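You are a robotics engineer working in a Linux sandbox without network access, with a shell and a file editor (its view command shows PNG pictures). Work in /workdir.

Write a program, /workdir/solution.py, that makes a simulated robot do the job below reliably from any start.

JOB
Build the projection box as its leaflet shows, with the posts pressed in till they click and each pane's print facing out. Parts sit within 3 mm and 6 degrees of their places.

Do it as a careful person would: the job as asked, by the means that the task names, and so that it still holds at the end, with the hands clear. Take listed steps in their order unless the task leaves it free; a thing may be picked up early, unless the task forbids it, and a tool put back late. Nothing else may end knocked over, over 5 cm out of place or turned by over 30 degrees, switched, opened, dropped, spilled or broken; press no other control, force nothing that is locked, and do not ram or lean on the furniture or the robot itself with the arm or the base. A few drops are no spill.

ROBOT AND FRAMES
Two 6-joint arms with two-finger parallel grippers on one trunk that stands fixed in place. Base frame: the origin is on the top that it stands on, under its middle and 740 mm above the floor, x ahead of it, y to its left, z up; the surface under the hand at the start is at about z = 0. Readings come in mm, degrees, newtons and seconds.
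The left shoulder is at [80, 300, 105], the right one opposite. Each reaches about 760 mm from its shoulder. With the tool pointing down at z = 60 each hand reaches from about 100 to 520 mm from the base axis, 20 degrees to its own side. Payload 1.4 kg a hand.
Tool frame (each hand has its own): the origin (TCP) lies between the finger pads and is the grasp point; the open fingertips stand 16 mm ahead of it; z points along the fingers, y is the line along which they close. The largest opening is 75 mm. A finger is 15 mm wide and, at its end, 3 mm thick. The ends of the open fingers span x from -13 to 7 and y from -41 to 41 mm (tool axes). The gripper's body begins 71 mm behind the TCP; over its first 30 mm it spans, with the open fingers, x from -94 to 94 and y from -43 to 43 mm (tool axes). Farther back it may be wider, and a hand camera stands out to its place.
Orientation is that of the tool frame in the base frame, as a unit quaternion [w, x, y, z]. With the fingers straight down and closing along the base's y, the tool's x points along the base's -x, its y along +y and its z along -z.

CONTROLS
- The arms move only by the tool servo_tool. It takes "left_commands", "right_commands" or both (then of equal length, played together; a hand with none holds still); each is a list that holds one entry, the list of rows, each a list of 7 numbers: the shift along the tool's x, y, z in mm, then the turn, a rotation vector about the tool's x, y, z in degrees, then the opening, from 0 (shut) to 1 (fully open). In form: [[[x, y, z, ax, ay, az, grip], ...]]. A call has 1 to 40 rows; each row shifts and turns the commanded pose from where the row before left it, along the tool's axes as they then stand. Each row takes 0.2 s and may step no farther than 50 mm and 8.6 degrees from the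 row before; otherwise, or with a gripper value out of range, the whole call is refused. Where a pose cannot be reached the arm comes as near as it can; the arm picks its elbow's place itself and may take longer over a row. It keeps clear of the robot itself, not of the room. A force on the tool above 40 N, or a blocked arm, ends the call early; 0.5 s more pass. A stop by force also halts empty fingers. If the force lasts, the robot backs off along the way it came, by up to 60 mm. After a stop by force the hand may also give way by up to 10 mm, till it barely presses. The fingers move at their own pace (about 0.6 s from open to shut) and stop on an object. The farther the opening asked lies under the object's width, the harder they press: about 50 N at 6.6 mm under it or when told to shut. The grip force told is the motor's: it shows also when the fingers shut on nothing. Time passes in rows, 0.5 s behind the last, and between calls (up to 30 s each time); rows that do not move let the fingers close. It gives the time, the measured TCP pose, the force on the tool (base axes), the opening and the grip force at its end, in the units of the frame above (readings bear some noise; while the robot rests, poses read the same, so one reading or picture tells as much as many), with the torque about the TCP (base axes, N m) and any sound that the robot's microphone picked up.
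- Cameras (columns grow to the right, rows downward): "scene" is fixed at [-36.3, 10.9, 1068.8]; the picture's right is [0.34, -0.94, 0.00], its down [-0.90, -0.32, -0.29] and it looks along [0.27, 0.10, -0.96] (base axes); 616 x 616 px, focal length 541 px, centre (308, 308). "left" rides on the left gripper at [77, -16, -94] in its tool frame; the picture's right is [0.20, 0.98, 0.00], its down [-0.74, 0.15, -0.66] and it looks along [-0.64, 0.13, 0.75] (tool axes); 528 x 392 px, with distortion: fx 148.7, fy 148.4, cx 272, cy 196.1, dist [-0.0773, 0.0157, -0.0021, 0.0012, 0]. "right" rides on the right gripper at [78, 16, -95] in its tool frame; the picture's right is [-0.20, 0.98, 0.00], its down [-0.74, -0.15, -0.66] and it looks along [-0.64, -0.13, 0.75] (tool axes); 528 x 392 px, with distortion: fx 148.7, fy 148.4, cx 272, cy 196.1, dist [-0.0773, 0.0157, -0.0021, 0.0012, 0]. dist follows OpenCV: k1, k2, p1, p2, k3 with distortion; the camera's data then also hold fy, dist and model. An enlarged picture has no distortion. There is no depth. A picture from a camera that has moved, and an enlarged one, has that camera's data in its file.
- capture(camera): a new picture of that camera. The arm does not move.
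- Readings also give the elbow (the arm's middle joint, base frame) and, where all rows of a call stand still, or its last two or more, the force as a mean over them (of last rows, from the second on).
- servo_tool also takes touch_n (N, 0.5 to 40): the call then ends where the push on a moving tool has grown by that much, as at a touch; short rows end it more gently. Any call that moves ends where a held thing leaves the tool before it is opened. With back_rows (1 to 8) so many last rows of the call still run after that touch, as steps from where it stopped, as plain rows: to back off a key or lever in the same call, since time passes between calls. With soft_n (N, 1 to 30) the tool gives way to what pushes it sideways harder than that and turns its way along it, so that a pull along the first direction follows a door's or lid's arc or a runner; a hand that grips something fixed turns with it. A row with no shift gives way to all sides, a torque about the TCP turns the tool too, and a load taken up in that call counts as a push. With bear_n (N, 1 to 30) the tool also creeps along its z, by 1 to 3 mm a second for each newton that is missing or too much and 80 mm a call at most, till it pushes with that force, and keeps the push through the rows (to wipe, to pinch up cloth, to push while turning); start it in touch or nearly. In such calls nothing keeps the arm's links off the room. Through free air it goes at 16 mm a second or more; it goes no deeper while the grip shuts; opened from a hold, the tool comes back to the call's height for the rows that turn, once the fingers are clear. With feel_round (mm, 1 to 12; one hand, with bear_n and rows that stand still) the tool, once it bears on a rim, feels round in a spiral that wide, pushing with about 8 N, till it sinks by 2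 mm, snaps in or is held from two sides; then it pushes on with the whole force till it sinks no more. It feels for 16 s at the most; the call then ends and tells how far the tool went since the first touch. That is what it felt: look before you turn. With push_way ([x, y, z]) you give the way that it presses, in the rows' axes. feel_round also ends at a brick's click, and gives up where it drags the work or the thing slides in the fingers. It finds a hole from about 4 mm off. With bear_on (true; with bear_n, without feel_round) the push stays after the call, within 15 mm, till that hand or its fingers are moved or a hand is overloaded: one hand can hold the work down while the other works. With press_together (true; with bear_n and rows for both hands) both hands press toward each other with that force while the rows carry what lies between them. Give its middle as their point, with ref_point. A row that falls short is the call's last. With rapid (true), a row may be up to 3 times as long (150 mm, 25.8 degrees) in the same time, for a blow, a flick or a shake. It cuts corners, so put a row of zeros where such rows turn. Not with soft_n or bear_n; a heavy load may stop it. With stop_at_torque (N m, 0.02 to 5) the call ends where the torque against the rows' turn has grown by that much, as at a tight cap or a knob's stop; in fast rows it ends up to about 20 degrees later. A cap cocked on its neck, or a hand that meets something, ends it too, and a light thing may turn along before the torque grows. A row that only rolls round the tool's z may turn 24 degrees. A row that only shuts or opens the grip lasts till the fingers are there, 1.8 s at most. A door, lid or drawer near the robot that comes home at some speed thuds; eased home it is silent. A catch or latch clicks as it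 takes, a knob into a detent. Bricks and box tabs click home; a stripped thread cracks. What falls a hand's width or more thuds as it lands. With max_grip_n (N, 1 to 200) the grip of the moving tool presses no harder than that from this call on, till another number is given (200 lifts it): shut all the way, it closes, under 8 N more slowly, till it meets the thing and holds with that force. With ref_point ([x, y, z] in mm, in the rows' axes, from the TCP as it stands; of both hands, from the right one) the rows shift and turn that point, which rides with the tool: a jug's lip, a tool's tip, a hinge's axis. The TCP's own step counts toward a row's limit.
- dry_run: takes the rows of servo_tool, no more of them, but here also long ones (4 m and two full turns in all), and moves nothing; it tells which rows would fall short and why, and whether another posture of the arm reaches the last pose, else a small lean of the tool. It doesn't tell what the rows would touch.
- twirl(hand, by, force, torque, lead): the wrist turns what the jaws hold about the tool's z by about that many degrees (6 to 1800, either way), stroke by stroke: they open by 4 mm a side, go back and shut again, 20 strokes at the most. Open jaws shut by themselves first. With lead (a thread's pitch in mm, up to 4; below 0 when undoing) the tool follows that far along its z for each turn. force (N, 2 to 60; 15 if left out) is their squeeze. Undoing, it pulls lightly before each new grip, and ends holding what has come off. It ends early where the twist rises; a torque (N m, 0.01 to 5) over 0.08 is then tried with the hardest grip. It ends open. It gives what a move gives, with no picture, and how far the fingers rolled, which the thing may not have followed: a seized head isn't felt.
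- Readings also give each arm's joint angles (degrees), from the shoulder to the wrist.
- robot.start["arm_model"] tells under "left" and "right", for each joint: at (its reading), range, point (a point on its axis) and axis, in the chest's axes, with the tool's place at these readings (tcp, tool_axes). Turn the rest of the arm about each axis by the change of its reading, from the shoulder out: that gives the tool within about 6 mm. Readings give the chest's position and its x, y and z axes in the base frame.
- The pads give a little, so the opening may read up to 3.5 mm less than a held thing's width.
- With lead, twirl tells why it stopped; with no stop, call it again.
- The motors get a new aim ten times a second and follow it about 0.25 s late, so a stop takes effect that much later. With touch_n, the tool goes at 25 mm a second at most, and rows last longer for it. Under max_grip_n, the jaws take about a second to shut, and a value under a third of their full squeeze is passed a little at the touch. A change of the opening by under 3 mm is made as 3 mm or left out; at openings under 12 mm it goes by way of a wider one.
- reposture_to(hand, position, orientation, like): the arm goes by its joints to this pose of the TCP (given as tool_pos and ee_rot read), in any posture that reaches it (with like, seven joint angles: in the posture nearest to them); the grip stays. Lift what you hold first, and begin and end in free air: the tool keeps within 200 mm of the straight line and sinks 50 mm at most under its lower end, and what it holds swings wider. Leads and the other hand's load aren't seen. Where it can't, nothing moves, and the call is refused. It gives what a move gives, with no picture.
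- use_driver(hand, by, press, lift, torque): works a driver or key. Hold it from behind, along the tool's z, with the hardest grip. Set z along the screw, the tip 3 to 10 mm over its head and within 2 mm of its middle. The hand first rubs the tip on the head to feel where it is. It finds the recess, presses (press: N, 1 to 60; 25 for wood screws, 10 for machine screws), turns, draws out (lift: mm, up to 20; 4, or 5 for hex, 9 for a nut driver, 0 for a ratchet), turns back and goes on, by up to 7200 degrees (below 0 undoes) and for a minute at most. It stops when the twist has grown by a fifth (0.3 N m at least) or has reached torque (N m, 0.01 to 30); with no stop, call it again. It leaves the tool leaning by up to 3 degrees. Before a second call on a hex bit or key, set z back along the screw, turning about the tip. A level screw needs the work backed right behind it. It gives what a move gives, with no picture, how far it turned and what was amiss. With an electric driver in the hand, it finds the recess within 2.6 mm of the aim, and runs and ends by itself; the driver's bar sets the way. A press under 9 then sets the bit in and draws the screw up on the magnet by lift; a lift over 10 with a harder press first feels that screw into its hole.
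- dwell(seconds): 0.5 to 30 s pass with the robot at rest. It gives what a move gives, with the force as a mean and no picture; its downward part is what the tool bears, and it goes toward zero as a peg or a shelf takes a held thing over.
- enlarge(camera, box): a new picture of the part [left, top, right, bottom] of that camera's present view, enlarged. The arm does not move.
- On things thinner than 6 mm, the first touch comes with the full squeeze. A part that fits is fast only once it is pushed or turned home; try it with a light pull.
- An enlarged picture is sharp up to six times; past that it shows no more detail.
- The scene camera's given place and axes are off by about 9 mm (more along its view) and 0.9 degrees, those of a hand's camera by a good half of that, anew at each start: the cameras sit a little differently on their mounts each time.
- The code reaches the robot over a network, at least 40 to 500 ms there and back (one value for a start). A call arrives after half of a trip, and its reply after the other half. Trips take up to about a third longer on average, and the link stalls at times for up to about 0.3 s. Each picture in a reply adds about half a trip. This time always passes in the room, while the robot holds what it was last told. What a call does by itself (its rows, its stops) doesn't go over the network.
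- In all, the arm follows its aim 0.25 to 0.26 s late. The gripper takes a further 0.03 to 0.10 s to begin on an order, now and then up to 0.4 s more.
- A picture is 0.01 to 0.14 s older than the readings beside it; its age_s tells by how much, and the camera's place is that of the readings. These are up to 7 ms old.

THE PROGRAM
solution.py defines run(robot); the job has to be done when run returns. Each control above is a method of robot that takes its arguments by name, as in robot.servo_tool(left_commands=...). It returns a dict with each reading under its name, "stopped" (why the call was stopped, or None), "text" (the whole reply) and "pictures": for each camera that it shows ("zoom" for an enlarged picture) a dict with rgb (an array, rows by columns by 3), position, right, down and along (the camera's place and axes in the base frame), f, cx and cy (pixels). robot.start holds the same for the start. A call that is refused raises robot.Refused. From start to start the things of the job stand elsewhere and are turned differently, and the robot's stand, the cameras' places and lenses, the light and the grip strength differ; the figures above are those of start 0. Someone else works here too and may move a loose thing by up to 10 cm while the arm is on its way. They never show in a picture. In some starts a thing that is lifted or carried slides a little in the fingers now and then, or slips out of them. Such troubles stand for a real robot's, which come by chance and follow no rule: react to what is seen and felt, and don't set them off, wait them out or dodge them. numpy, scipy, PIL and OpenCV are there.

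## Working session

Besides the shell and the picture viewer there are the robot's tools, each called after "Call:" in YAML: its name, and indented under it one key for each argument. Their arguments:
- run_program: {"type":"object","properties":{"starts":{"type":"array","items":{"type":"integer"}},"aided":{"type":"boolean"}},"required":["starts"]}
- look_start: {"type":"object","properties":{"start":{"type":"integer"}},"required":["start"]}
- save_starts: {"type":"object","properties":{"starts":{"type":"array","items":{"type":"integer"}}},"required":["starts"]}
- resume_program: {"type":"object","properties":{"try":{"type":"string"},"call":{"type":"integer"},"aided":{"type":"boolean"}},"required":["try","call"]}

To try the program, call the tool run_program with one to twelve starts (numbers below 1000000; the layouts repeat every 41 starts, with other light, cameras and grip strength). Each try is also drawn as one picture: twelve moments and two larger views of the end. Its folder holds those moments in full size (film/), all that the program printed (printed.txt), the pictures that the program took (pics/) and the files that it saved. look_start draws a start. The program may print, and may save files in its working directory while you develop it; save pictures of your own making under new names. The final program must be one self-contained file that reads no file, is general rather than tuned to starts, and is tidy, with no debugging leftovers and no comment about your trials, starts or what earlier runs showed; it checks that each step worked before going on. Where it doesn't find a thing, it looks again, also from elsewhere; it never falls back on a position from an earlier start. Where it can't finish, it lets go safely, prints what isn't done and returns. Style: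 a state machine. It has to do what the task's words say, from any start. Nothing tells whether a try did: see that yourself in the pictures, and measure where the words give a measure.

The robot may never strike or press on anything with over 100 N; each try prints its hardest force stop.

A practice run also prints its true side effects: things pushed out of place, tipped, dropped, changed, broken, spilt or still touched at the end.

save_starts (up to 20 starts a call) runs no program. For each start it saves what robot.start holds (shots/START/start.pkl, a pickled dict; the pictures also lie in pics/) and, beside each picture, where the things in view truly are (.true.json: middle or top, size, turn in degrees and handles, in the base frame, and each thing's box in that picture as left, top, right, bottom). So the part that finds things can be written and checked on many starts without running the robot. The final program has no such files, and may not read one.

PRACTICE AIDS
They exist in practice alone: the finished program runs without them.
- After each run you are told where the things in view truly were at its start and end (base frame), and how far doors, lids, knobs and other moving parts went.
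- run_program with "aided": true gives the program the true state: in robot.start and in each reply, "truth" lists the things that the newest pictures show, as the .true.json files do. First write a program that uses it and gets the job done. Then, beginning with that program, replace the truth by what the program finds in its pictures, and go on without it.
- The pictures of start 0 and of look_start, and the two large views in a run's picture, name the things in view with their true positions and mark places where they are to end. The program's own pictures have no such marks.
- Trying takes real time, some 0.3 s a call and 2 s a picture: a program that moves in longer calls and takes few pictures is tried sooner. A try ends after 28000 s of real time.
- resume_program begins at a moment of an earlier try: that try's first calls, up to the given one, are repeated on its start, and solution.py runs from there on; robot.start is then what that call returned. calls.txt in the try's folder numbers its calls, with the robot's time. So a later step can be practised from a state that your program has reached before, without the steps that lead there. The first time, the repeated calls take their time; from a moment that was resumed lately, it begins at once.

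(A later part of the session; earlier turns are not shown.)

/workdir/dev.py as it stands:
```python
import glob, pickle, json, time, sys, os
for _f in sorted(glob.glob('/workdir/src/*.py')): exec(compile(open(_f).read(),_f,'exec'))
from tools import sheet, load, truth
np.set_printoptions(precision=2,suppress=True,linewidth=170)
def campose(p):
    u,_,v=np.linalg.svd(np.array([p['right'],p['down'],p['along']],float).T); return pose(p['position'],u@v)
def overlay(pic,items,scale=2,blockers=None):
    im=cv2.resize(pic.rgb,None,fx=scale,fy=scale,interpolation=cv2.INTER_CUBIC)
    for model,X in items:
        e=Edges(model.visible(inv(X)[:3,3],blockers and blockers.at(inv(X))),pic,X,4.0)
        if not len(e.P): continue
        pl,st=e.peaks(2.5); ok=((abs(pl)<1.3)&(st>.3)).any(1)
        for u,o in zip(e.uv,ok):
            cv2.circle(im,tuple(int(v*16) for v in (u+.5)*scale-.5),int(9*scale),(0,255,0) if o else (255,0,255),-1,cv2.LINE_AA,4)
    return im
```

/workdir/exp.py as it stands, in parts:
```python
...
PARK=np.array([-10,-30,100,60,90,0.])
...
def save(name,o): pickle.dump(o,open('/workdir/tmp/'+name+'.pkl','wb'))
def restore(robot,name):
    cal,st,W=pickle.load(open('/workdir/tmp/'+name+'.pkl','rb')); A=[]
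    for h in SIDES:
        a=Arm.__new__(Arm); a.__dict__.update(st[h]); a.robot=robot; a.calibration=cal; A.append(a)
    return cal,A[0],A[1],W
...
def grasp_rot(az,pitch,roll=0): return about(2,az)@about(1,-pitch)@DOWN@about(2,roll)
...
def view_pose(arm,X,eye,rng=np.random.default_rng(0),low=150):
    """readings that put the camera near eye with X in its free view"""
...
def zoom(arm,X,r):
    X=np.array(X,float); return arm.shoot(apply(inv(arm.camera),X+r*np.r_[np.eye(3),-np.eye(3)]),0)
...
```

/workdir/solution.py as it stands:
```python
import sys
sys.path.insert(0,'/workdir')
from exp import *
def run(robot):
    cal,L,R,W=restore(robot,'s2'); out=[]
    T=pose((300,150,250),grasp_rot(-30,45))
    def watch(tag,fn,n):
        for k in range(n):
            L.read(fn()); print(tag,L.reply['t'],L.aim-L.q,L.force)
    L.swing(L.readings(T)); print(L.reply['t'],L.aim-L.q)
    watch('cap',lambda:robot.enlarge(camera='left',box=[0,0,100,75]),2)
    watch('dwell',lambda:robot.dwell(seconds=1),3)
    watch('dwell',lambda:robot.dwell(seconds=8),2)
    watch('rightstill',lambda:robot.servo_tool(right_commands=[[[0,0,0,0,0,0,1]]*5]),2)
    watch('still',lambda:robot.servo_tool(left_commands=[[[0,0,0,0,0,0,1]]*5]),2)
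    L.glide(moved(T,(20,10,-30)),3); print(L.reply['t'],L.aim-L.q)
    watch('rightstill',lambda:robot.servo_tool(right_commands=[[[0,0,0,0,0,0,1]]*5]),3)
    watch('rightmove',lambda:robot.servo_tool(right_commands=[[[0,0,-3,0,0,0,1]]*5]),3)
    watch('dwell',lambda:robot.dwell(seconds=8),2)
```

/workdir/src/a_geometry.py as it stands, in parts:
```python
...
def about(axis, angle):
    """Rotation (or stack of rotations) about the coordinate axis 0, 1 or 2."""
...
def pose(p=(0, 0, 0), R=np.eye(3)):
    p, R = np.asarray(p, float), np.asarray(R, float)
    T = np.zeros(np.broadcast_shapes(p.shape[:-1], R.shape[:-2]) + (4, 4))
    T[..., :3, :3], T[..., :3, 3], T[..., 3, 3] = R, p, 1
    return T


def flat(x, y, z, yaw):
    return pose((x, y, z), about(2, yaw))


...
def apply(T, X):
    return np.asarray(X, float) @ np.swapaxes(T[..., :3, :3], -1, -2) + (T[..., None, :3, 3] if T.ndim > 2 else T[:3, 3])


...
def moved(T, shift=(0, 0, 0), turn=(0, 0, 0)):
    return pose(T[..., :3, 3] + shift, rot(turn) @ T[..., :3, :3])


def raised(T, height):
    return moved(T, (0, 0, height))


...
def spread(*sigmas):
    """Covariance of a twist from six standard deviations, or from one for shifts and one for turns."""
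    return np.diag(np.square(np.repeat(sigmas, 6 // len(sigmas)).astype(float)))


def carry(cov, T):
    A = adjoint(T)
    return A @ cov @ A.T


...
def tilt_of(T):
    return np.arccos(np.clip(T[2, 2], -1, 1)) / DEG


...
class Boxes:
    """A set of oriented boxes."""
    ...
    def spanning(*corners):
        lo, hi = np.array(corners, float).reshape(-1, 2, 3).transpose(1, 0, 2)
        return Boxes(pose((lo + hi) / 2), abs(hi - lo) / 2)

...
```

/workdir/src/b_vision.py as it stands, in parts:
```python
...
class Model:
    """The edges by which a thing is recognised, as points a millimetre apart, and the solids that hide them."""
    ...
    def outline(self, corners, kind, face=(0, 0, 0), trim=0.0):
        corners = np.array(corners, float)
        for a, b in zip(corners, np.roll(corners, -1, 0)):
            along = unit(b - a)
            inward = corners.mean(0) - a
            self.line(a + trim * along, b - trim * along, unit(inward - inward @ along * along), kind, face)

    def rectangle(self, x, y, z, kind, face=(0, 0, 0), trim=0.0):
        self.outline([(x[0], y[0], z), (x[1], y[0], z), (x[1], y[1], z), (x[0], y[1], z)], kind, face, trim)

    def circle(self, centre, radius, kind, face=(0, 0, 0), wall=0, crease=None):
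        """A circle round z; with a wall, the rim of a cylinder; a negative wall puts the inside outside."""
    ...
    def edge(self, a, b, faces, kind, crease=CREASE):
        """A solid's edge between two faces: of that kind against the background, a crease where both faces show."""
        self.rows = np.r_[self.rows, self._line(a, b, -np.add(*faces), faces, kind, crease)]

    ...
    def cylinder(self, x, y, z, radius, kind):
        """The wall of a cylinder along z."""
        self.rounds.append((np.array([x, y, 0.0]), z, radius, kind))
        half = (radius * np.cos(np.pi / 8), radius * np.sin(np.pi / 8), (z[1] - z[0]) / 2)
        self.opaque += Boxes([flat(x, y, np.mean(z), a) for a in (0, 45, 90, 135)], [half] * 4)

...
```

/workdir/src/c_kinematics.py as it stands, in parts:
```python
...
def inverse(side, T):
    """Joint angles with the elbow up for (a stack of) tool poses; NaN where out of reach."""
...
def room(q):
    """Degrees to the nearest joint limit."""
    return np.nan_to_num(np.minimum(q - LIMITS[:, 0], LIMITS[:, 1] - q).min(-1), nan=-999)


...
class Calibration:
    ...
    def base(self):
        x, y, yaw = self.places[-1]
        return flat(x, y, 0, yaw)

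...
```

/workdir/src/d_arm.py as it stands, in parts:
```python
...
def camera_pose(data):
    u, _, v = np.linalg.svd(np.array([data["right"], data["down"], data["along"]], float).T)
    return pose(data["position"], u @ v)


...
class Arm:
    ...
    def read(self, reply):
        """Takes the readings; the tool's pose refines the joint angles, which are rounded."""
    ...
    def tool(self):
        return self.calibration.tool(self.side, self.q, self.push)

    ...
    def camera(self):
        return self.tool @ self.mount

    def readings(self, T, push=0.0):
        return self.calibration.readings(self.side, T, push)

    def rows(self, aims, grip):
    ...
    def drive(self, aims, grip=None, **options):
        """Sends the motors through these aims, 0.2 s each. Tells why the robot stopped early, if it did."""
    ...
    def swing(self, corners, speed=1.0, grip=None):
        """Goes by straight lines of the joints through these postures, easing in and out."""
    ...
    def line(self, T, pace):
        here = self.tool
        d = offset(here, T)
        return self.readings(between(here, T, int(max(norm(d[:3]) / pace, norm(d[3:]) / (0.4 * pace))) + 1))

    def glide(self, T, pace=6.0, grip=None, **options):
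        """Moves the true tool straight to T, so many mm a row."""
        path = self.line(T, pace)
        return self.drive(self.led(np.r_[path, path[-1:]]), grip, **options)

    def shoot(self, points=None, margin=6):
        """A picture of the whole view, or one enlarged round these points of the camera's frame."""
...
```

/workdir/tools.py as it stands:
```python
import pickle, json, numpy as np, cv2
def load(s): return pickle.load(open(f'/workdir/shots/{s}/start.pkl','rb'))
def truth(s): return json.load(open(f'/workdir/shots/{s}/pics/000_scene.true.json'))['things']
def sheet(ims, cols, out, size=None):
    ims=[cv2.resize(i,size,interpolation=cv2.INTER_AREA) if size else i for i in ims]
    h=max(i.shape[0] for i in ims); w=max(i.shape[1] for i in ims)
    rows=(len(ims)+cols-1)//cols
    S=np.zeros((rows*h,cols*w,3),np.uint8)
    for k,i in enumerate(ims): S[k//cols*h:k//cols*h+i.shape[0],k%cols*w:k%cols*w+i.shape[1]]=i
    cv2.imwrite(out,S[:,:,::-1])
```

Call:
resume_program:
  try: "011_start2"
  call: 30

```text
start 2: the program crashed; ended at 99 s after 2 calls; force stops 0; side effects: none; picture: runs/016_start2/film.png
truly, at the start (base frame, mm): projection base middle [281.0, 103.0, 15.0], turned 101.0 degrees; orange step block middle [197.0, 561.0, 35.0], turned 108.0 degrees; orange round boss middle [203.0, 419.0, 28.0], turned -135.0 degrees; blue pane middle [298.0, -206.0, 57.0], turned -101.0 degrees; green pane middle [381.0, -223.0, 57.0], turned -101.0 degrees; yellow pane middle [425.0, 476.0, 25.0], turned 126.0 degrees; grooved post middle [227.0, -110.0, 70.0], turned -101.0 degrees; grooved post middle [215.0, -169.0, 70.0], turned -101.0 degrees; grooved post middle [203.0, -228.0, 70.0], turned -101.0 degrees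; grooved post middle [191.0, -287.0, 70.0], turned -101.0 degrees; parts board middle [322.0, -221.0, 14.0], turned -101.0 degrees; parts board middle [356.0, 425.0, 13.0], turned -90.0 degrees; projection box leaflet middle [626.0, 110.0, 133.0], turned -90.0 degrees
truly, at the end (base frame, mm): projection base middle [281.0, 103.0, 15.0], turned 101.0 degrees; orange step block middle [197.0, 561.0, 35.0], turned 108.0 degrees; orange round boss middle [203.0, 419.0, 28.0], turned -135.0 degrees; blue pane middle [298.0, -206.0, 57.0], turned -101.0 degrees; green pane middle [381.0, -223.0, 57.0], turned -101.0 degrees; yellow pane middle [425.0, 476.0, 25.0], turned 126.0 degrees; grooved post middle [227.0, -110.0, 70.0], turned -101.0 degrees; grooved post middle [215.0, -169.0, 70.0], turned -101.0 degrees; grooved post middle [203.0, -228.0, 70.0], turned -101.0 degrees; grooved post middle [191.0, -287.0, 70.0], turned -101.0 degrees; parts board middle [322.0, -221.0, 14.0], turned -101.0 degrees; projection box leaflet middle [626.0, 110.0, 133.0], turned -90.0 degrees; parts board middle [356.0, 425.0, 13.0], turned -90.0 degrees
98.5 [ 0.71  0.39  0.86 -0.95  0.89 -0.41]
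Traceback (most recent call last):
  File "solution.py", line 11, in run
    watch('cap',lambda:robot.enlarge(camera='left',box=[0,0,100,75]),2)
    ~~~~~^^^^^^^^^^^^^^^^^^^^^^^^^^^^^^^^^^^^^^^^^^^^^^^^^^^^^^^^^^^^^^
  File "solution.py", line 9, in watch
    L.read(fn()); print(tag,L.reply['t'],L.aim-L.q,L.force)
    ~~~~~~^^^^^^
  File "/workdir/src/d_arm.py", line 32, in read
    q = np.array(reply[self.name + "_joint angles"], float)[[0, 1, 3, 4, 5, 6]]
                 ~~~~~^^^^^^^^^^^^^^^^^^^^^^^^^^^^^
KeyError: 'left_joint angles'
```

```bash
cd /workdir && python3 - <<'E'
s=open('solution.py').read()
s=s.replace("    watch('cap',lambda:robot.enlarge(camera='left',box=[0,0,100,75]),2)\n","""    for k in range(2):
        r=robot.enlarge(camera='left',box=[0,0,100,75]); print(L.aim-inverse(1,camera_pose(r['pictures']['zoom'])@inv(cal.mounts[1])))
    print(list(r),r['pictures']['zoom']['along'])
""")
open('solution.py','w').write(s)
E
```

```text
(no output)
```

Call:
resume_program:
  try: "011_start2"
  call: 30

```text
start 2: the program ran to its end; ended at 159 s after 21 calls; force stops 0; side effects: none; picture: runs/017_start2/film.png
truly, at the start (base frame, mm): projection base middle [281.0, 103.0, 15.0], turned 101.0 degrees; orange step block middle [197.0, 561.0, 35.0], turned 108.0 degrees; orange round boss middle [203.0, 419.0, 28.0], turned -135.0 degrees; blue pane middle [298.0, -206.0, 57.0], turned -101.0 degrees; green pane middle [381.0, -223.0, 57.0], turned -101.0 degrees; yellow pane middle [425.0, 476.0, 25.0], turned 126.0 degrees; grooved post middle [227.0, -110.0, 70.0], turned -101.0 degrees; grooved post middle [215.0, -169.0, 70.0], turned -101.0 degrees; grooved post middle [203.0, -228.0, 70.0], turned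 -101.0 degrees; grooved post middle [191.0, -287.0, 70.0], turned -101.0 degrees; parts board middle [322.0, -221.0, 14.0], turned -101.0 degrees; parts board middle [356.0, 425.0, 13.0], turned -90.0 degrees; projection box leaflet middle [626.0, 110.0, 133.0], turned -90.0 degrees
truly, at the end (base frame, mm): projection base middle [281.0, 103.0, 15.0], turned 101.0 degrees; orange step block middle [197.0, 561.0, 35.0], turned 108.0 degrees; orange round boss middle [203.0, 419.0, 28.0], turned -135.0 degrees; blue pane middle [298.0, -206.0, 57.0], turned -101.0 degrees; green pane middle [381.0, -223.0, 57.0], turned -101.0 degrees; yellow pane middle [425.0, 476.0, 25.0], turned 126.0 degrees; grooved post middle [227.0, -110.0, 70.0], turned -101.0 degrees; grooved post middle [215.0, -169.0, 70.0], turned -101.0 degrees; grooved post middle [203.0, -228.0, 70.0], turned -101.0 degrees; grooved post middle [191.0, -287.0, 70.0], turned -101.0 degrees; projection box leaflet middle [626.0, 110.0, 133.0], turned -90.0 degrees; parts board middle [356.0, 425.0, 13.0], turned -90.0 degrees; parts board middle [322.0, -221.0, 14.0], turned -101.0 degrees
98.5 [ 0.63  0.48  0.82 -0.72  0.8  -0.52]
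[ 0.82  0.59  0.6  -0.43  0.87 -0.44]
[ 0.84  0.61  0.56 -0.42  0.87 -0.43]
['stopped', 'text', '4.58 times; it has an f, cx and cy of its own', 'pictures'] [ 0.89 -0.46 -0.07]
dwell 100.8 [ 0.62  0.48  0.77 -0.68  0.76 -0.51] [0.38 1.01 1.93]
dwell 102.5 [ 0.58  0.46  0.76 -0.71  0.71 -0.53] [0.34 0.83 1.89]
dwell 104.2 [ 0.6   0.43  0.74 -0.68  0.71 -0.52] [0.12 1.25 1.61]
dwell 112.9 [ 0.5   0.41  0.59 -0.61  0.72 -0.46] [0.16 0.85 1.63]
dwell 121.6 [ 0.44  0.38  0.45 -0.6   0.7  -0.43] [0.11 0.76 1.28]
rightstill 123.3 [ 0.44  0.38  0.44 -0.6   0.7  -0.43] [-0.09  0.63  1.01]
rightstill 125.0 [ 0.44  0.37  0.43 -0.6   0.7  -0.43] [-0.29  0.66  0.87]
still 126.8 [ 0.44  0.36  0.42 -0.59  0.7  -0.43] [-0.2   0.69  0.87]
still 128.5 [ 0.44  0.36  0.41 -0.59  0.7  -0.44] [-0.03  0.62  0.66]
131.6 [-0.46 -0.83  1.46 -1.32 -0.6  -0.67]
rightstill 133.3 [-0.42 -0.86  1.43 -1.25 -0.57 -0.6 ] [ 0.75 -2.05  2.4 ]
rightstill 135.0 [-0.4  -0.84  1.37 -1.22 -0.57 -0.6 ] [ 0.92 -1.9   2.31]
rightstill 136.7 [-0.39 -0.81  1.33 -1.18 -0.57 -0.59] [ 0.61 -1.87  2.32]
rightmove 138.5 [-0.35 -0.81  1.29 -1.19 -0.58 -0.58] [ 1.2 -1.4  2.3]
rightmove 140.2 [-0.32 -0.81  1.28 -1.19 -0.55 -0.57] [ 0.3 -1.2  2.2]
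rightmove 141.9 [-0.3  -0.79  1.22 -1.16 -0.56 -0.57] [ 1.  -1.8  1.9]
dwell 150.6 [-0.27 -0.8   1.12 -1.16 -0.56 -0.62] [ 0.66 -1.47  1.87]
dwell 159.3 [-0.21 -0.78  1.02 -1.15 -0.56 -0.59] [ 0.59 -1.27  1.67]
```

```bash
cd /workdir && python3 - <<'E'
import pickle
from dev import *
o=pickle.load(open('runs/010_start2/out.pkl','rb')); print(type(o),len(o)); 
x=o[1] if isinstance(o,list) else o
print([type(v) for v in x] if not isinstance(x,dict) else list(x))
o=pickle.load(open('tmp/cal.pkl','rb')); print(type(o),len(o), list(o)[:3] if isinstance(o,dict) else [type(v) for v in o[0]])
o=pickle.load(open('runs/008_start2/out.pkl','rb')); print(type(o),len(o), list(o)[:30] if isinstance(o,dict) else [type(v) for v in o[0]])
E
cat g5.py; sed -n 1,60p runs/008_start2/solution.py 2>/dev/null | head -40
```

```text
<class 'list'> 60
['h', 'r', 'p', 'z', 'cmd', 'truth']
<class 'dict'> 3 [2, 5, 9]
<class 'list'> 20 [<class 'str'>, <class 'str'>, <class 'str'>, <class 'str'>, <class 'str'>, <class 'str'>]
from lib import *
o=pickle.load(open('runs/009_start2/out.pkl','rb'))
for h,q0 in [('right',np.array([55,20,90,20,95,20.])),('left',np.array([30,-5,90,60,80,-30.]))]:
    E=[];Tq=[]
    for x in o:
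        if x[0]!=h: continue
        q=q0+x[2]; F=fk(h,q); J=np.array([diff(F,fk(h,q+.01*e))/.01 for e in np.eye(6)])
        tau=J[:,:3]@x[3]/1000*57.3+J[:,3:]@np.array(x[4])
        E.append(x[1]-x[2]); Tq.append(tau)
    E=np.array(E);Tq=np.array(Tq)
    for j in range(6):
        c=np.polyfit(E[:,j],Tq[:,j],1); print(h,j,'kp %.1f Nm/rad off %.2f resid %.3f'%(c[0]*57.3,c[1],np.std(Tq[:,j]-np.polyval(c,E[:,j]))), 'lag range',np.percentile(E[:,j],[10,90]))
for s in (2,5,9):
    o=pickle.load(open(f'runs/010_start{s}/out.pkl','rb'))
    for h in SIDE:
        X=[x for x in o if x['h']==h]; Q=np.array([x['cmd'] for x in X]); E=np.array([x['cmd']-fineq(x['r'],h) for x in X])[1:]; S=np.sign(np.diff(Q,axis=0)); big=abs(np.diff(Q,axis=0))>5
        print(s,h,'+',np.array([E[(S[:,j]>0)&big[:,j],j].mean() for j in range(6)]),'-',np.array([E[(S[:,j]<0)&big[:,j],j].mean() for j in range(6)]),'sd',np.array([E[(S[:,j]>0)&big[:,j],j].std() for j in range(6)]))
        if s==5 and h=='left': print(np.c_[E,np.diff(Q,axis=0)][:29])
import sys, os
sys.path.insert(0,'/workdir')
from lib import *
def run(robot):
    L=Arm(robot,'left'); R=Arm(robot,'right'); out=[]
    def look(a,X,dist,pitch,rad,az=None,roll=0,tag=''):
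        T=a.lookpose(X,dist,pitch,az,roll)
        if margin(ik(a.h,T))<1: print('skip',tag); return
        a.jmove(T); 
        r=robot.capture(camera=a.h); p=r['pictures'][a.h]
        z=zoom(robot,p,a.h,X,rad)
        out.append(dict(tag=tag,h=a.h,r={k:v for k,v in a.r.items() if k!='pictures'},p=p,z=z,cmd=a.cmd))
        print(tag,diff(T,a.T),a.q,z['rgb'].shape,z['f'])
    R.line(pose(R.cmd[:3,3]+[0,0,60],ry(-25)@R.cmd[:3,:3]))
    L.line(pose(L.cmd[:3,3]+[0,0,60],ry(-25)@L.cmd[:3,:3]))
    look(L,(425,476,25),280,30,120,tag='Y')
    look(L,(197,561,35),220,20,60,tag='blk')
    look(L,(203,419,28),200,20,40,tag='boss')
    for dist,pitch,az,roll in [(300,20,None,0),(300,35,None,0),(260,10,None,0),(300,25,-10,0),(300,25,-70,0),(280,25,None,50),(280,25,None,-50),(220,45,None,0)]:
        look(L,(281,103,16),dist,pitch,140,az,roll,tag='baseL')
    look(L,(281,103,16),200,30,50,tag='pins')
    L.jmove(np.array([-30,0,80,60,90,0.]))
    look(R,(227,-110,80),260,30,70,tag='post')
    look(R,(298,-206,70),260,40,90,tag='blue')
    look(R,(381,-223,70),260,45,90,tag='green')
    for dist,pitch,az,roll in [(330,45,None,0),(350,35,None,0),(300,55,None,0),(330,45,None,40),(330,45,None,-40)]:
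        look(R,(281,103,16),dist,pitch,140,az,roll,tag='baseR')
    pickle.dump(out,open('out.pkl','wb'))
```

```bash
cd /workdir && python3 - <<'E'
from tools import *
for s in range(41):
    T=truth(s); d={}
    for t in T: d.setdefault(t['name'],[]).append(t)
    def f(n): 
        return ' '.join('(%d,%d,%d y%d t%d)'%(*t['centre'],t['yaw'],t['tilt']) for t in d.get(n,[])[:1]) or '-'
    print(s,'B',f('projection base'),'K',f('orange step block'),'O',f('orange round boss'),'Y',f('yellow pane'),'b',f('blue pane'),'g',f('green pane'))
E
```

```text
0 B (217,118,15 y-81 t0) K (189,394,35 y-72 t0) O (326,329,28 y105 t0) Y (346,542,23 y-139 t5) b (306,-189,57 y-95 t2) g (391,-197,57 y-95 t2)
1 B (262,167,15 y-45 t0) K (343,400,35 y-153 t0) O (191,373,28 y86 t0) Y (406,582,23 y133 t5) b (292,-161,57 y-80 t2) g (375,-146,57 y-80 t2)
2 B (281,103,15 y101 t0) K (197,561,35 y108 t13) O (203,419,28 y-135 t0) Y (425,476,25 y126 t5) b (298,-206,57 y-101 t2) g (381,-223,57 y-101 t2)
3 B (206,60,15 y-91 t0) K (272,242,35 y-136 t11) O (198,382,28 y17 t0) Y (419,305,25 y171 t6) b (310,-260,57 y-81 t2) g (394,-247,57 y-81 t2)
4 B (203,38,15 y147 t0) K (181,324,35 y-29 t0) O (230,161,14 y-93 t90) Y (305,495,19 y114 t0) b (308,-259,57 y-89 t2) g (393,-258,57 y-89 t2)
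5 B (331,51,15 y-166 t0) K (273,279,35 y-62 t0) O (308,464,20 y-119 t0) Y (466,335,21 y83 t7) b (319,-298,57 y-91 t2) g (403,-300,57 y-91 t4)
6 B (210,67,15 y153 t0) K (189,286,34 y128 t11) O (303,330,28 y-179 t0) Y (450,419,26 y135 t5) b (330,-245,57 y-90 t2) g (415,-245,57 y-90 t2)
7 B (246,4,15 y105 t0) K (208,188,34 y-6 t13) O (368,137,20 y69 t180) Y (316,461,20 y-73 t5) b (324,-280,57 y-90 t2) g (404,-280,57 y-90 t4)
8 B (231,91,15 y-73 t0) K (224,322,35 y-160 t0) O (194,511,28 y144 t0) Y (478,436,22 y-8 t7) b (298,-181,57 y-91 t2) g (383,-182,57 y-91 t2)
9 B (253,-210,15 y-159 t0) K (159,-9,35 y115 t0) O (137,165,20 y-93 t0) Y (375,145,27 y78 t0) b (238,-531,57 y-86 t2) g (323,-525,57 y-86 t2)
10 B (375,155,15 y-21 t0) K (437,356,35 y173 t0) O (199,438,28 y-35 t0) Y (387,545,24 y-10 t5) b (305,-172,57 y-86 t2) g (390,-166,57 y-86 t2)
11 B (374,97,15 y97 t0) K (233,317,35 y-134 t0) O (189,471,28 y-109 t0) Y (384,344,27 y-177 t6) b (281,-158,57 y-88 t2) g (366,-156,57 y-88 t2)
12 B (294,92,15 y163 t0) K (282,492,35 y-165 t0) O (122,461,14 y133 t90) Y (426,419,27 y-179 t0) b (298,-264,57 y-90 t2) g (383,-263,57 y-90 t2)
13 B (264,157,15 y178 t0) K (222,330,35 y99 t0) O (299,611,20 y143 t0) Y (370,428,27 y-92 t0) b (297,-116,57 y-94 t2) g (382,-122,57 y-94 t2)
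14 B (260,194,15 y86 t0) K (181,580,35 y48 t0) O (336,317,20 y-172 t180) Y (387,601,21 y-149 t5) b (285,-125,57 y-96 t2) g (369,-133,57 y-96 t2)
15 B (231,62,15 y-29 t0) K (192,298,35 y-104 t0) O (199,452,28 y-101 t0) Y (397,416,27 y-10 t0) b (322,-268,57 y-90 t2) g (406,-268,57 y-90 t4)
16 B (242,126,15 y172 t0) K (178,521,33 y20 t8) O (475,350,28 y-119 t0) Y (396,496,27 y-170 t0) b (305,-162,57 y-89 t2) g (390,-160,57 y-89 t2)
17 B (264,-170,15 y-152 t0) K (159,55,35 y10 t0) O (155,190,28 y-175 t0) Y (355,183,27 y-149 t0) b (248,-526,57 y-90 t2) g (333,-526,57 y-90 t2)
18 B (287,125,15 y-108 t0) K (307,549,35 y12 t0) O - Y (459,425,26 y-174 t7) b (318,-202,57 y-87 t2) g (401,-197,57 y-87 t4)
19 B (267,146,15 y174 t0) K (186,411,35 y-62 t0) O (493,445,28 y-178 t0) Y (358,390,22 y-94 t6) b (313,-138,57 y-90 t2) g (398,-138,57 y-90 t2)
20 B (222,129,15 y85 t0) K (177,611,32 y-93 t13) O (319,372,28 y75 t0) Y (474,522,24 y12 t7) b (287,-143,57 y-88 t2) g (371,-141,57 y-88 t2)
21 B (385,129,15 y91 t0) K (201,503,35 y134 t0) O (255,338,20 y115 t0) Y (478,533,22 y-167 t7) b (289,-154,57 y-92 t2) g (374,-157,57 y-92 t2)
22 B (312,-33,15 y-62 t0) K (197,161,35 y-46 t0) O (275,205,28 y-163 t0) Y (477,324,24 y-167 t7) b (310,-380,57 y-99 t2) g (393,-393,57 y-99 t2)
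23 B (329,167,15 y135 t0) K (182,540,33 y-101 t12) O (349,366,28 y-59 t0) Y (436,518,25 y33 t5) b (321,-170,57 y-89 t2) g (406,-169,57 y-89 t2)
24 B (252,45,15 y-40 t0) K (198,261,35 y161 t0) O (429,279,28 y-106 t0) Y (336,443,25 y141 t5) b (308,-258,57 y-86 t2) g (393,-253,57 y-86 t2)
25 B (271,133,15 y10 t0) K (213,344,27 y-174 t0) O (329,337,20 y88 t0) Y (338,504,27 y-47 t0) b (293,-167,57 y-84 t2) g (378,-159,57 y-84 t2)
26 B (336,165,15 y19 t0) K (231,388,35 y104 t0) O (215,610,28 y35 t0) Y (461,501,25 y89 t7) b (301,-166,57 y-96 t2) g (385,-175,57 y-96 t2)
27 B (300,169,15 y-164 t0) K (210,359,35 y163 t0) O (186,551,28 y52 t0) Y (382,521,24 y-164 t5) b (291,-171,57 y-87 t2) g (376,-167,57 y-87 t2)
28 B (302,168,15 y-142 t0) K (208,442,35 y26 t0) O (220,604,28 y38 t0) Y (414,539,26 y-177 t6) b (282,-176,57 y-93 t2) g (367,-179,57 y-93 t2)
29 B (334,187,15 y-90 t0) K (186,372,33 y-101 t13) O (264,561,28 y-175 t0) Y (395,440,27 y-23 t0) b (310,-136,57 y-96 t2) g (394,-145,57 y-96 t2)
30 B (336,-230,15 y78 t0) K (142,82,35 y-172 t12) O (392,0,28 y38 t0) Y (385,192,24 y-30 t5) b (240,-539,57 y-92 t2) g (325,-542,57 y-92 t2)
31 B (242,-144,15 y161 t0) K (295,91,35 y44 t0) O (195,93,28 y121 t0) Y (447,214,26 y166 t7) b (293,-459,57 y-77 t2) g (376,-440,57 y-77 t2)
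32 B (337,178,15 y115 t0) K (219,493,35 y113 t0) O (359,366,28 y-75 t0) Y (395,520,27 y-13 t0) b (291,-124,57 y-81 t2) g (375,-111,57 y-81 t2)
33 B (277,-179,15 y107 t0) K (208,69,35 y-180 t0) O (226,300,28 y103 t0) Y (492,213,22 y-167 t7) b (296,-489,57 y-89 t2) g (381,-488,57 y-89 t2)
34 B (261,131,15 y-57 t0) K (191,615,33 y-68 t8) O (408,354,28 y68 t0) Y (363,551,23 y-171 t5) b (294,-151,57 y-92 t2) g (379,-154,57 y-92 t2)
35 B (373,-148,15 y-112 t0) K (253,47,34 y-82 t12) O (255,258,28 y-127 t0) Y (389,123,24 y1 t6) b (281,-484,57 y-91 t2) g (366,-486,57 y-91 t2)
36 B (289,123,15 y-174 t0) K (206,369,35 y86 t0) O (196,583,28 y-54 t0) Y (427,502,25 y-63 t7) b (317,-153,57 y-95 t2) g (402,-161,57 y-95 t2)
37 B (366,136,15 y89 t0) K (212,611,33 y5 t16) O (189,436,28 y-132 t0) Y (366,350,20 y106 t6) b (311,-162,57 y-88 t2) g (396,-159,57 y-88 t2)
38 B (333,116,15 y179 t0) K (242,374,35 y20 t0) O (314,395,28 y64 t0) Y (419,545,27 y119 t0) b (298,-144,57 y-98 t2) g (382,-157,57 y-98 t2)
39 B (361,133,15 y84 t0) K (176,402,33 y23 t8) O (497,369,28 y38 t0) Y (390,507,27 y97 t0) b (311,-183,57 y-82 t2) g (395,-171,57 y-82 t2)
40 B (322,-199,15 y157 t0) K (148,36,35 y-161 t0) O (415,13,28 y88 t0) Y (315,226,20 y-111 t5) b (252,-522,57 y-98 t2) g (337,-534,57 y-98 t2)
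```

```bash
cd /workdir && python3 - <<'E'
from dev import *
o=pickle.load(open('runs/008_start2/out.pkl','rb'))
ims=[cv2.resize(x['z']['rgb'][::-1,::-1],None,fx=1.25,fy=1.25,interpolation=cv2.INTER_CUBIC) for x in o if x['tag'] in('Y','blk','boss','pins','blue','green')]
sheet(ims,3,'tmp/a.png')
E
```

```text
(no output)
```

View /workdir/tmp/a.png

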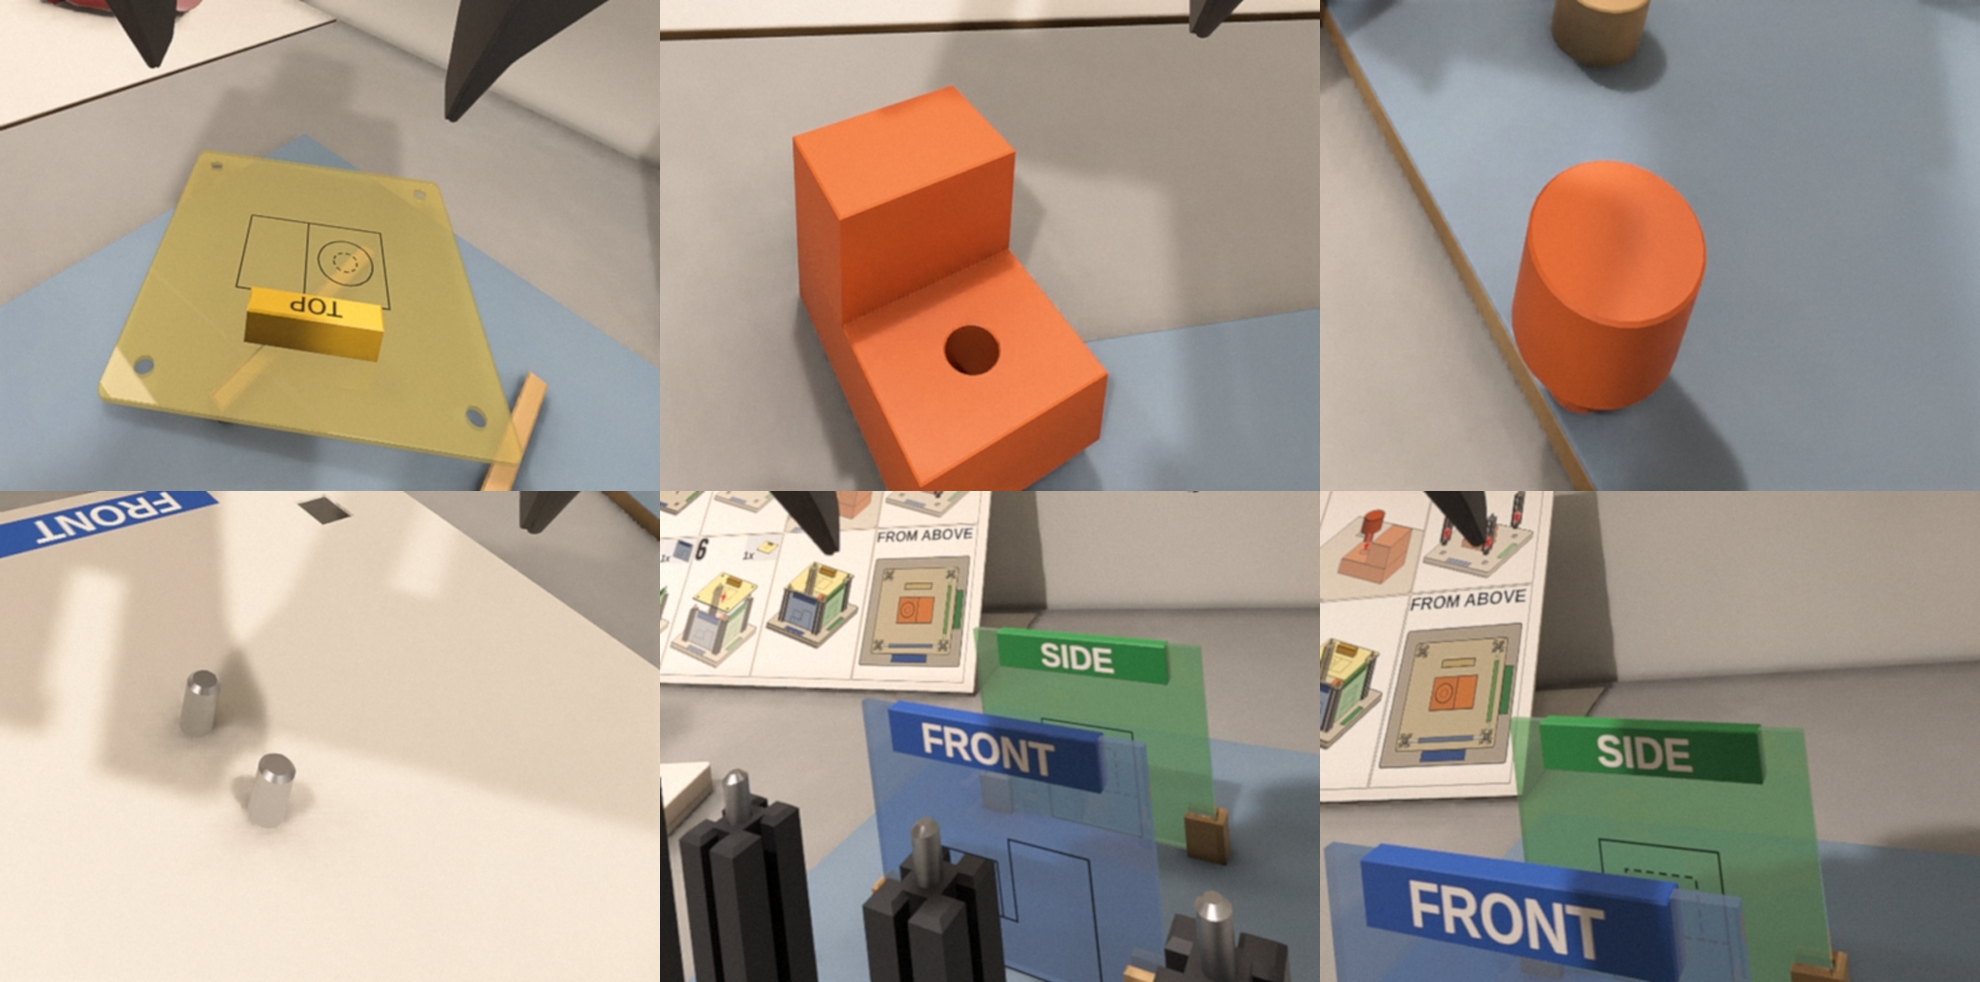

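```bash
cd /workdir && cat > pm.py <<'E'
from dims import *
PB=dict(lo=24,sx=0,hx=-18,hr=6.25,L=36,Wd=24,H=54)
def block(p=PB):
    m=Model(); L,Wd,H,lo,sx=p['L'],p['Wd'],p['H'],p['lo'],p['sx']
    prof=np.array([(-L,0,0),(L,0,0),(L,0,H),(sx,0,H),(sx,0,lo),(-L,0,lo)],float)
    ns=[-EZ,EX,EZ,-EX,EZ,-EX]
    for k in range(6):
        a,b=prof[k],prof[(k+1)%6]
        for s in (-1,1): m.edge(a+s*Wd*EY,b+s*Wd*EY,(ns[k],s*EY),ORANGE)
        m.edge(a-Wd*EY,a+Wd*EY,(ns[k-1],ns[k]),ORANGE if k!=4 else -1)
    m.circle((p['hx'],0,lo),p['hr'],DARK,EZ)
    m.opaque=Boxes.spanning((-L,-Wd,0),(L,Wd,lo),(sx,-Wd,0),(L,Wd,H))
    return m
PO=dict(r=14,h=28,sr=6,c=1,sc=1.2)
def boss(p=PO):
    m=Model(); h=p['h']; sl=40-h
    m.cylinder(0,0,(0,h-p['c']),p['r'],ORANGE); m.circle((0,0,h-p['c']*.5),p['r']-p['c']*.5,ORANGE,EZ,1,CREASE); m.circle((0,0,0),p['r'],ORANGE,-EZ,1,CREASE)
    m.cylinder(0,0,(-sl+p['sc'],0),p['sr'],ORANGE); m.circle((0,0,-sl+p['sc']),p['sr'],ORANGE,-EZ,1,CREASE);  m.circle((0,0,-sl),p['sr']-p['sc'],ORANGE,-EZ,1,CREASE)
    return m
PY=dict(w=79,t=3,hr=3.5,hp=65,hx=25,y0=36,y1=46,H=21)
def top(p=PY):
    m=Model(); w=p['w']; t=p['t']
    m.rectangle((-w,w),(-w,w),t/2,PALE_YELLOW,trim=4)
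    for x,y in itertools.product((-1,1),repeat=2): m.circle((x*p['hp'],y*p['hp'],t/2),p['hr'],PALE_YELLOW,wall=-1)
    m.box((-p['hx'],p['y0'],t),(p['hx'],p['y1'],p['H']),YELLOW)
    m.rectangle((-36,36),(-24,24),t,STROKE); m.line((0,-24,t),(0,24,t),EX,STROKE); m.circle((-18,0,t),14,STROKE)
    return m
PP=dict(w=59.5,h=96,hx=40,z0=82,z1=98,ht=3.5)
def pane(p=PP,kinds=(BLUE,PALE_BLUE)):
    m=Model(); w=p['w']
    m.outline([(-w,0,0),(w,0,0),(w,0,p['h']),(-w,0,p['h'])],kinds[1],trim=1)
    m.box((-p['hx'],-p['ht'],p['z0']),(p['hx'],p['ht'],p['z1']),kinds[0])
    return m
def sight(arm,m,P,cov,blockers=None,tries=3000,margin=12):
    X0=inv(arm.camera)@P; p=arm.shoot(apply(X0,m.rows[::5,:3]),margin); f=fit(m,[p],[X0],cov,blockers,tries=tries); return arm.camera@f.X,f,p
E
cat > solution.py <<'E'
import sys
sys.path.insert(0,'/workdir')
from pm import *
def run(robot):
    cal,L,R,W=restore(robot,'s2'); out=[]
    def shots(tag,arm,P,X,r,dirs):
        for d in dirs:
            Xw=apply(P,X); arm.swing(view_pose(arm,Xw,Xw+d)); out.append((tag,zoom(arm,Xw,r),inv(arm.camera)@P))
    # boss
    P=W@flat(203,419,20,0); T=pose(apply(P,(0,0,24)),grasp_rot(40,10)); L.swing(L.readings(raised(T,90)),grip=1)
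    P,f,p=sight(L,boss(),P,spread(6,6,3,1,1,.1)); print('boss',f.share); out.append(('boss',p,f.X)); T[:3,3]=apply(P,(0,0,24))
    L.glide(T); L.drive([L.aim]*5,0); print(L.width); G=inv(L.tool)@P; L.glide(raised(T,60)); T0=T
    L.swing(L.readings(pose((330,60,300),grasp_rot(-45,65)))); P=L.tool@G
    shots('boss',R,P,(0,0,8),25,[(40,-110,0),(-60,-100,20)]); R.swing(PARK)
    L.swing(L.readings(raised(T0,60))); L.glide(raised(T0,1),3); L.drive([L.aim]*5,1); L.glide(raised(T0,80))
    # block
    P=W@flat(197,561,8,108); T=pose(apply(P,(18,0,48)),grasp_rot(108,-5)); L.swing(L.readings(pose(apply(P,(18,0,130)),grasp_rot(65,20))))
    P,f,p=sight(L,block(),P,carry(spread(5,5,3,10,10,3),pose((0,0,27))),tries=6000); print('block',f.share,tilt_of(P)); out.append(('block',p,f.X))
    T=P@pose((18,0,46),grasp_rot(0,0)); print(L.readings(T)); L.swing(L.readings(raised(T,50))); L.glide(T); L.drive([L.aim]*5,0); print(L.width); G=inv(L.tool)@P; L.glide(raised(T,60)); T0=T
    out.append(('block',zoom(L,apply(L.tool@G,(0,0,27)),45),inv(L.mount)@G))
    L.swing(L.readings(pose((330,60,300),grasp_rot(-45,75,40)))); P=L.tool@G
    shots('block',R,P,(0,0,15),45,[(40,-130,0),(90,-90,30)]); shots('block',R,P,(20,0,0),22,[(90,-90,0)]); R.swing(PARK)
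    L.swing(L.readings(raised(T0,60))); L.glide(raised(T0,1),3); L.drive([L.aim]*5,1); L.glide(raised(T0,80))
    # top
    P=W@flat(425,476,14,126)
    shots('top',L,P,(0,0,0),100,[(-80,-60,200)]); shots('top',L,P,(0,30,0),45,[(-100,-20,130)]); shots('top',L,P,(65,65,0),20,[(-50,-30,150)]); L.swing(PARK)
    # base
    B=cal.base()
    shots('base',L,B,(20,0,20),25,[(-90,60,120)]); shots('base',L,B,(85,75,12),30,[(-80,60,120)]);  L.swing(PARK)
    # pane
    P=W@flat(298,-206,8,-101); T=P@pose((0,0,96),grasp_rot(90,0,90))
    T=[P@pose((0,0,96),about(1,a)@about(2,b)@DOWN) for a in (0,) for b in (0,180)]; print(R.readings(np.array(T))); T=max(T,key=lambda t:room(R.readings(t)))
    R.swing(R.readings(moved(T,(0,0,70),(0,-20,0))),grip=.5); R.glide(raised(T,35)); R.glide(T); R.drive([R.aim]*5,0); print(R.width); G=inv(R.tool)@P; R.glide(raised(T,35),3)
    R.glide(moved(R.tool,(10,0,60),(0,-25,0)),5)
    out.append(('pane',zoom(R,apply(R.tool@G,(0,0,49)),75),inv(R.mount)@G))
    R.swing(R.readings(pose((350,-60,330),grasp_rot(45,45,0)))); P=R.tool@G
    shots('pane',L,P,(0,0,49),75,[(-110,110,40)]); shots('pane',L,P,(59,0,0),10,[(-80,80,0)]);shots('pane',L,P,(-59,0,0),10,[(-60,90,0),(50,90,0)]); L.swing(PARK)
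    R.swing(R.readings(pose((350,-60,330),grasp_rot(45,45,-90)))); P=R.tool@G
    shots('pane',L,P,(0,0,49),75,[(0,150,60)]); L.swing(PARK)
    R.swing(R.readings(pose((350,-60,330),grasp_rot(45,45,90)))); P=R.tool@G
    shots('pane',L,P,(0,0,49),75,[(0,150,60)]); L.swing(PARK)
    save('parts',out)
E
```

```text
(no output)
```

Call:
resume_program:
  try: "011_start2"
  call: 30

```text
start 2: the program ran to its end; ended at 295 s after 80 calls; force stops 0; side effects: views pane0 is still touched; picture: runs/018_start2/film.png
truly, at the start (base frame, mm): projection base middle [281.0, 103.0, 15.0], turned 101.0 degrees; orange step block middle [197.0, 561.0, 35.0], turned 108.0 degrees; orange round boss middle [203.0, 419.0, 28.0], turned -135.0 degrees; blue pane middle [298.0, -206.0, 57.0], turned -101.0 degrees; green pane middle [381.0, -223.0, 57.0], turned -101.0 degrees; yellow pane middle [425.0, 476.0, 25.0], turned 126.0 degrees; grooved post middle [227.0, -110.0, 70.0], turned -101.0 degrees; grooved post middle [215.0, -169.0, 70.0], turned -101.0 degrees; grooved post middle [203.0, -228.0, 70.0], turned -101.0 degrees; grooved post middle [191.0, -287.0, 70.0], turned -101.0 degrees; parts board middle [322.0, -221.0, 14.0], turned -101.0 degrees; parts board middle [356.0, 425.0, 13.0], turned -90.0 degrees; projection box leaflet middle [626.0, 110.0, 133.0], turned -90.0 degrees
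truly, at the end (base frame, mm): projection base middle [281.0, 103.0, 15.0], turned 101.0 degrees; orange step block middle [196.0, 563.0, 34.0], turned 107.0 degrees; orange round boss middle [204.0, 419.0, 28.0], turned -135.0 degrees; blue pane middle [370.0, -44.0, 282.0], turned 133.0 degrees; green pane middle [381.0, -223.0, 57.0], turned -101.0 degrees; yellow pane middle [425.0, 476.0, 25.0], turned 126.0 degrees; grooved post middle [227.0, -110.0, 70.0], turned -101.0 degrees; grooved post middle [215.0, -169.0, 70.0], turned -101.0 degrees; grooved post middle [203.0, -228.0, 70.0], turned -101.0 degrees; grooved post middle [191.0, -287.0, 70.0], turned -101.0 degrees; parts board middle [322.0, -221.0, 14.0], turned -101.0 degrees; parts board middle [356.0, 425.0, 13.0], turned -90.0 degrees; projection box leaflet middle [626.0, 110.0, 133.0], turned -90.0 degrees
boss 0.7638888888888888
26.5
block 0.681265206812652 10.718656795744367
[-72.15  23.72  95.74  69.22  86.03  28.82]
47.5
[[ 10.32  -1.7  111.57  76.73  90.23 113.7 ]
 [ 25.94   7.55 101.76  77.18  90.23 -50.22]]
6.3
```

```bash
cd /workdir && python3 -c "
from dev import *
o=pickle.load(open('tmp/parts.pkl','rb')); print([x[0] for x in o])
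sheet([x[1].rgb[::-1,::-1] for x in o],4,'tmp/a.png',(490,365))
"
```

```text
['boss', 'boss', 'boss', 'block', 'block', 'block', 'block', 'block', 'top', 'top', 'top', 'base', 'base', 'pane', 'pane', 'pane', 'pane', 'pane', 'pane', 'pane']
```

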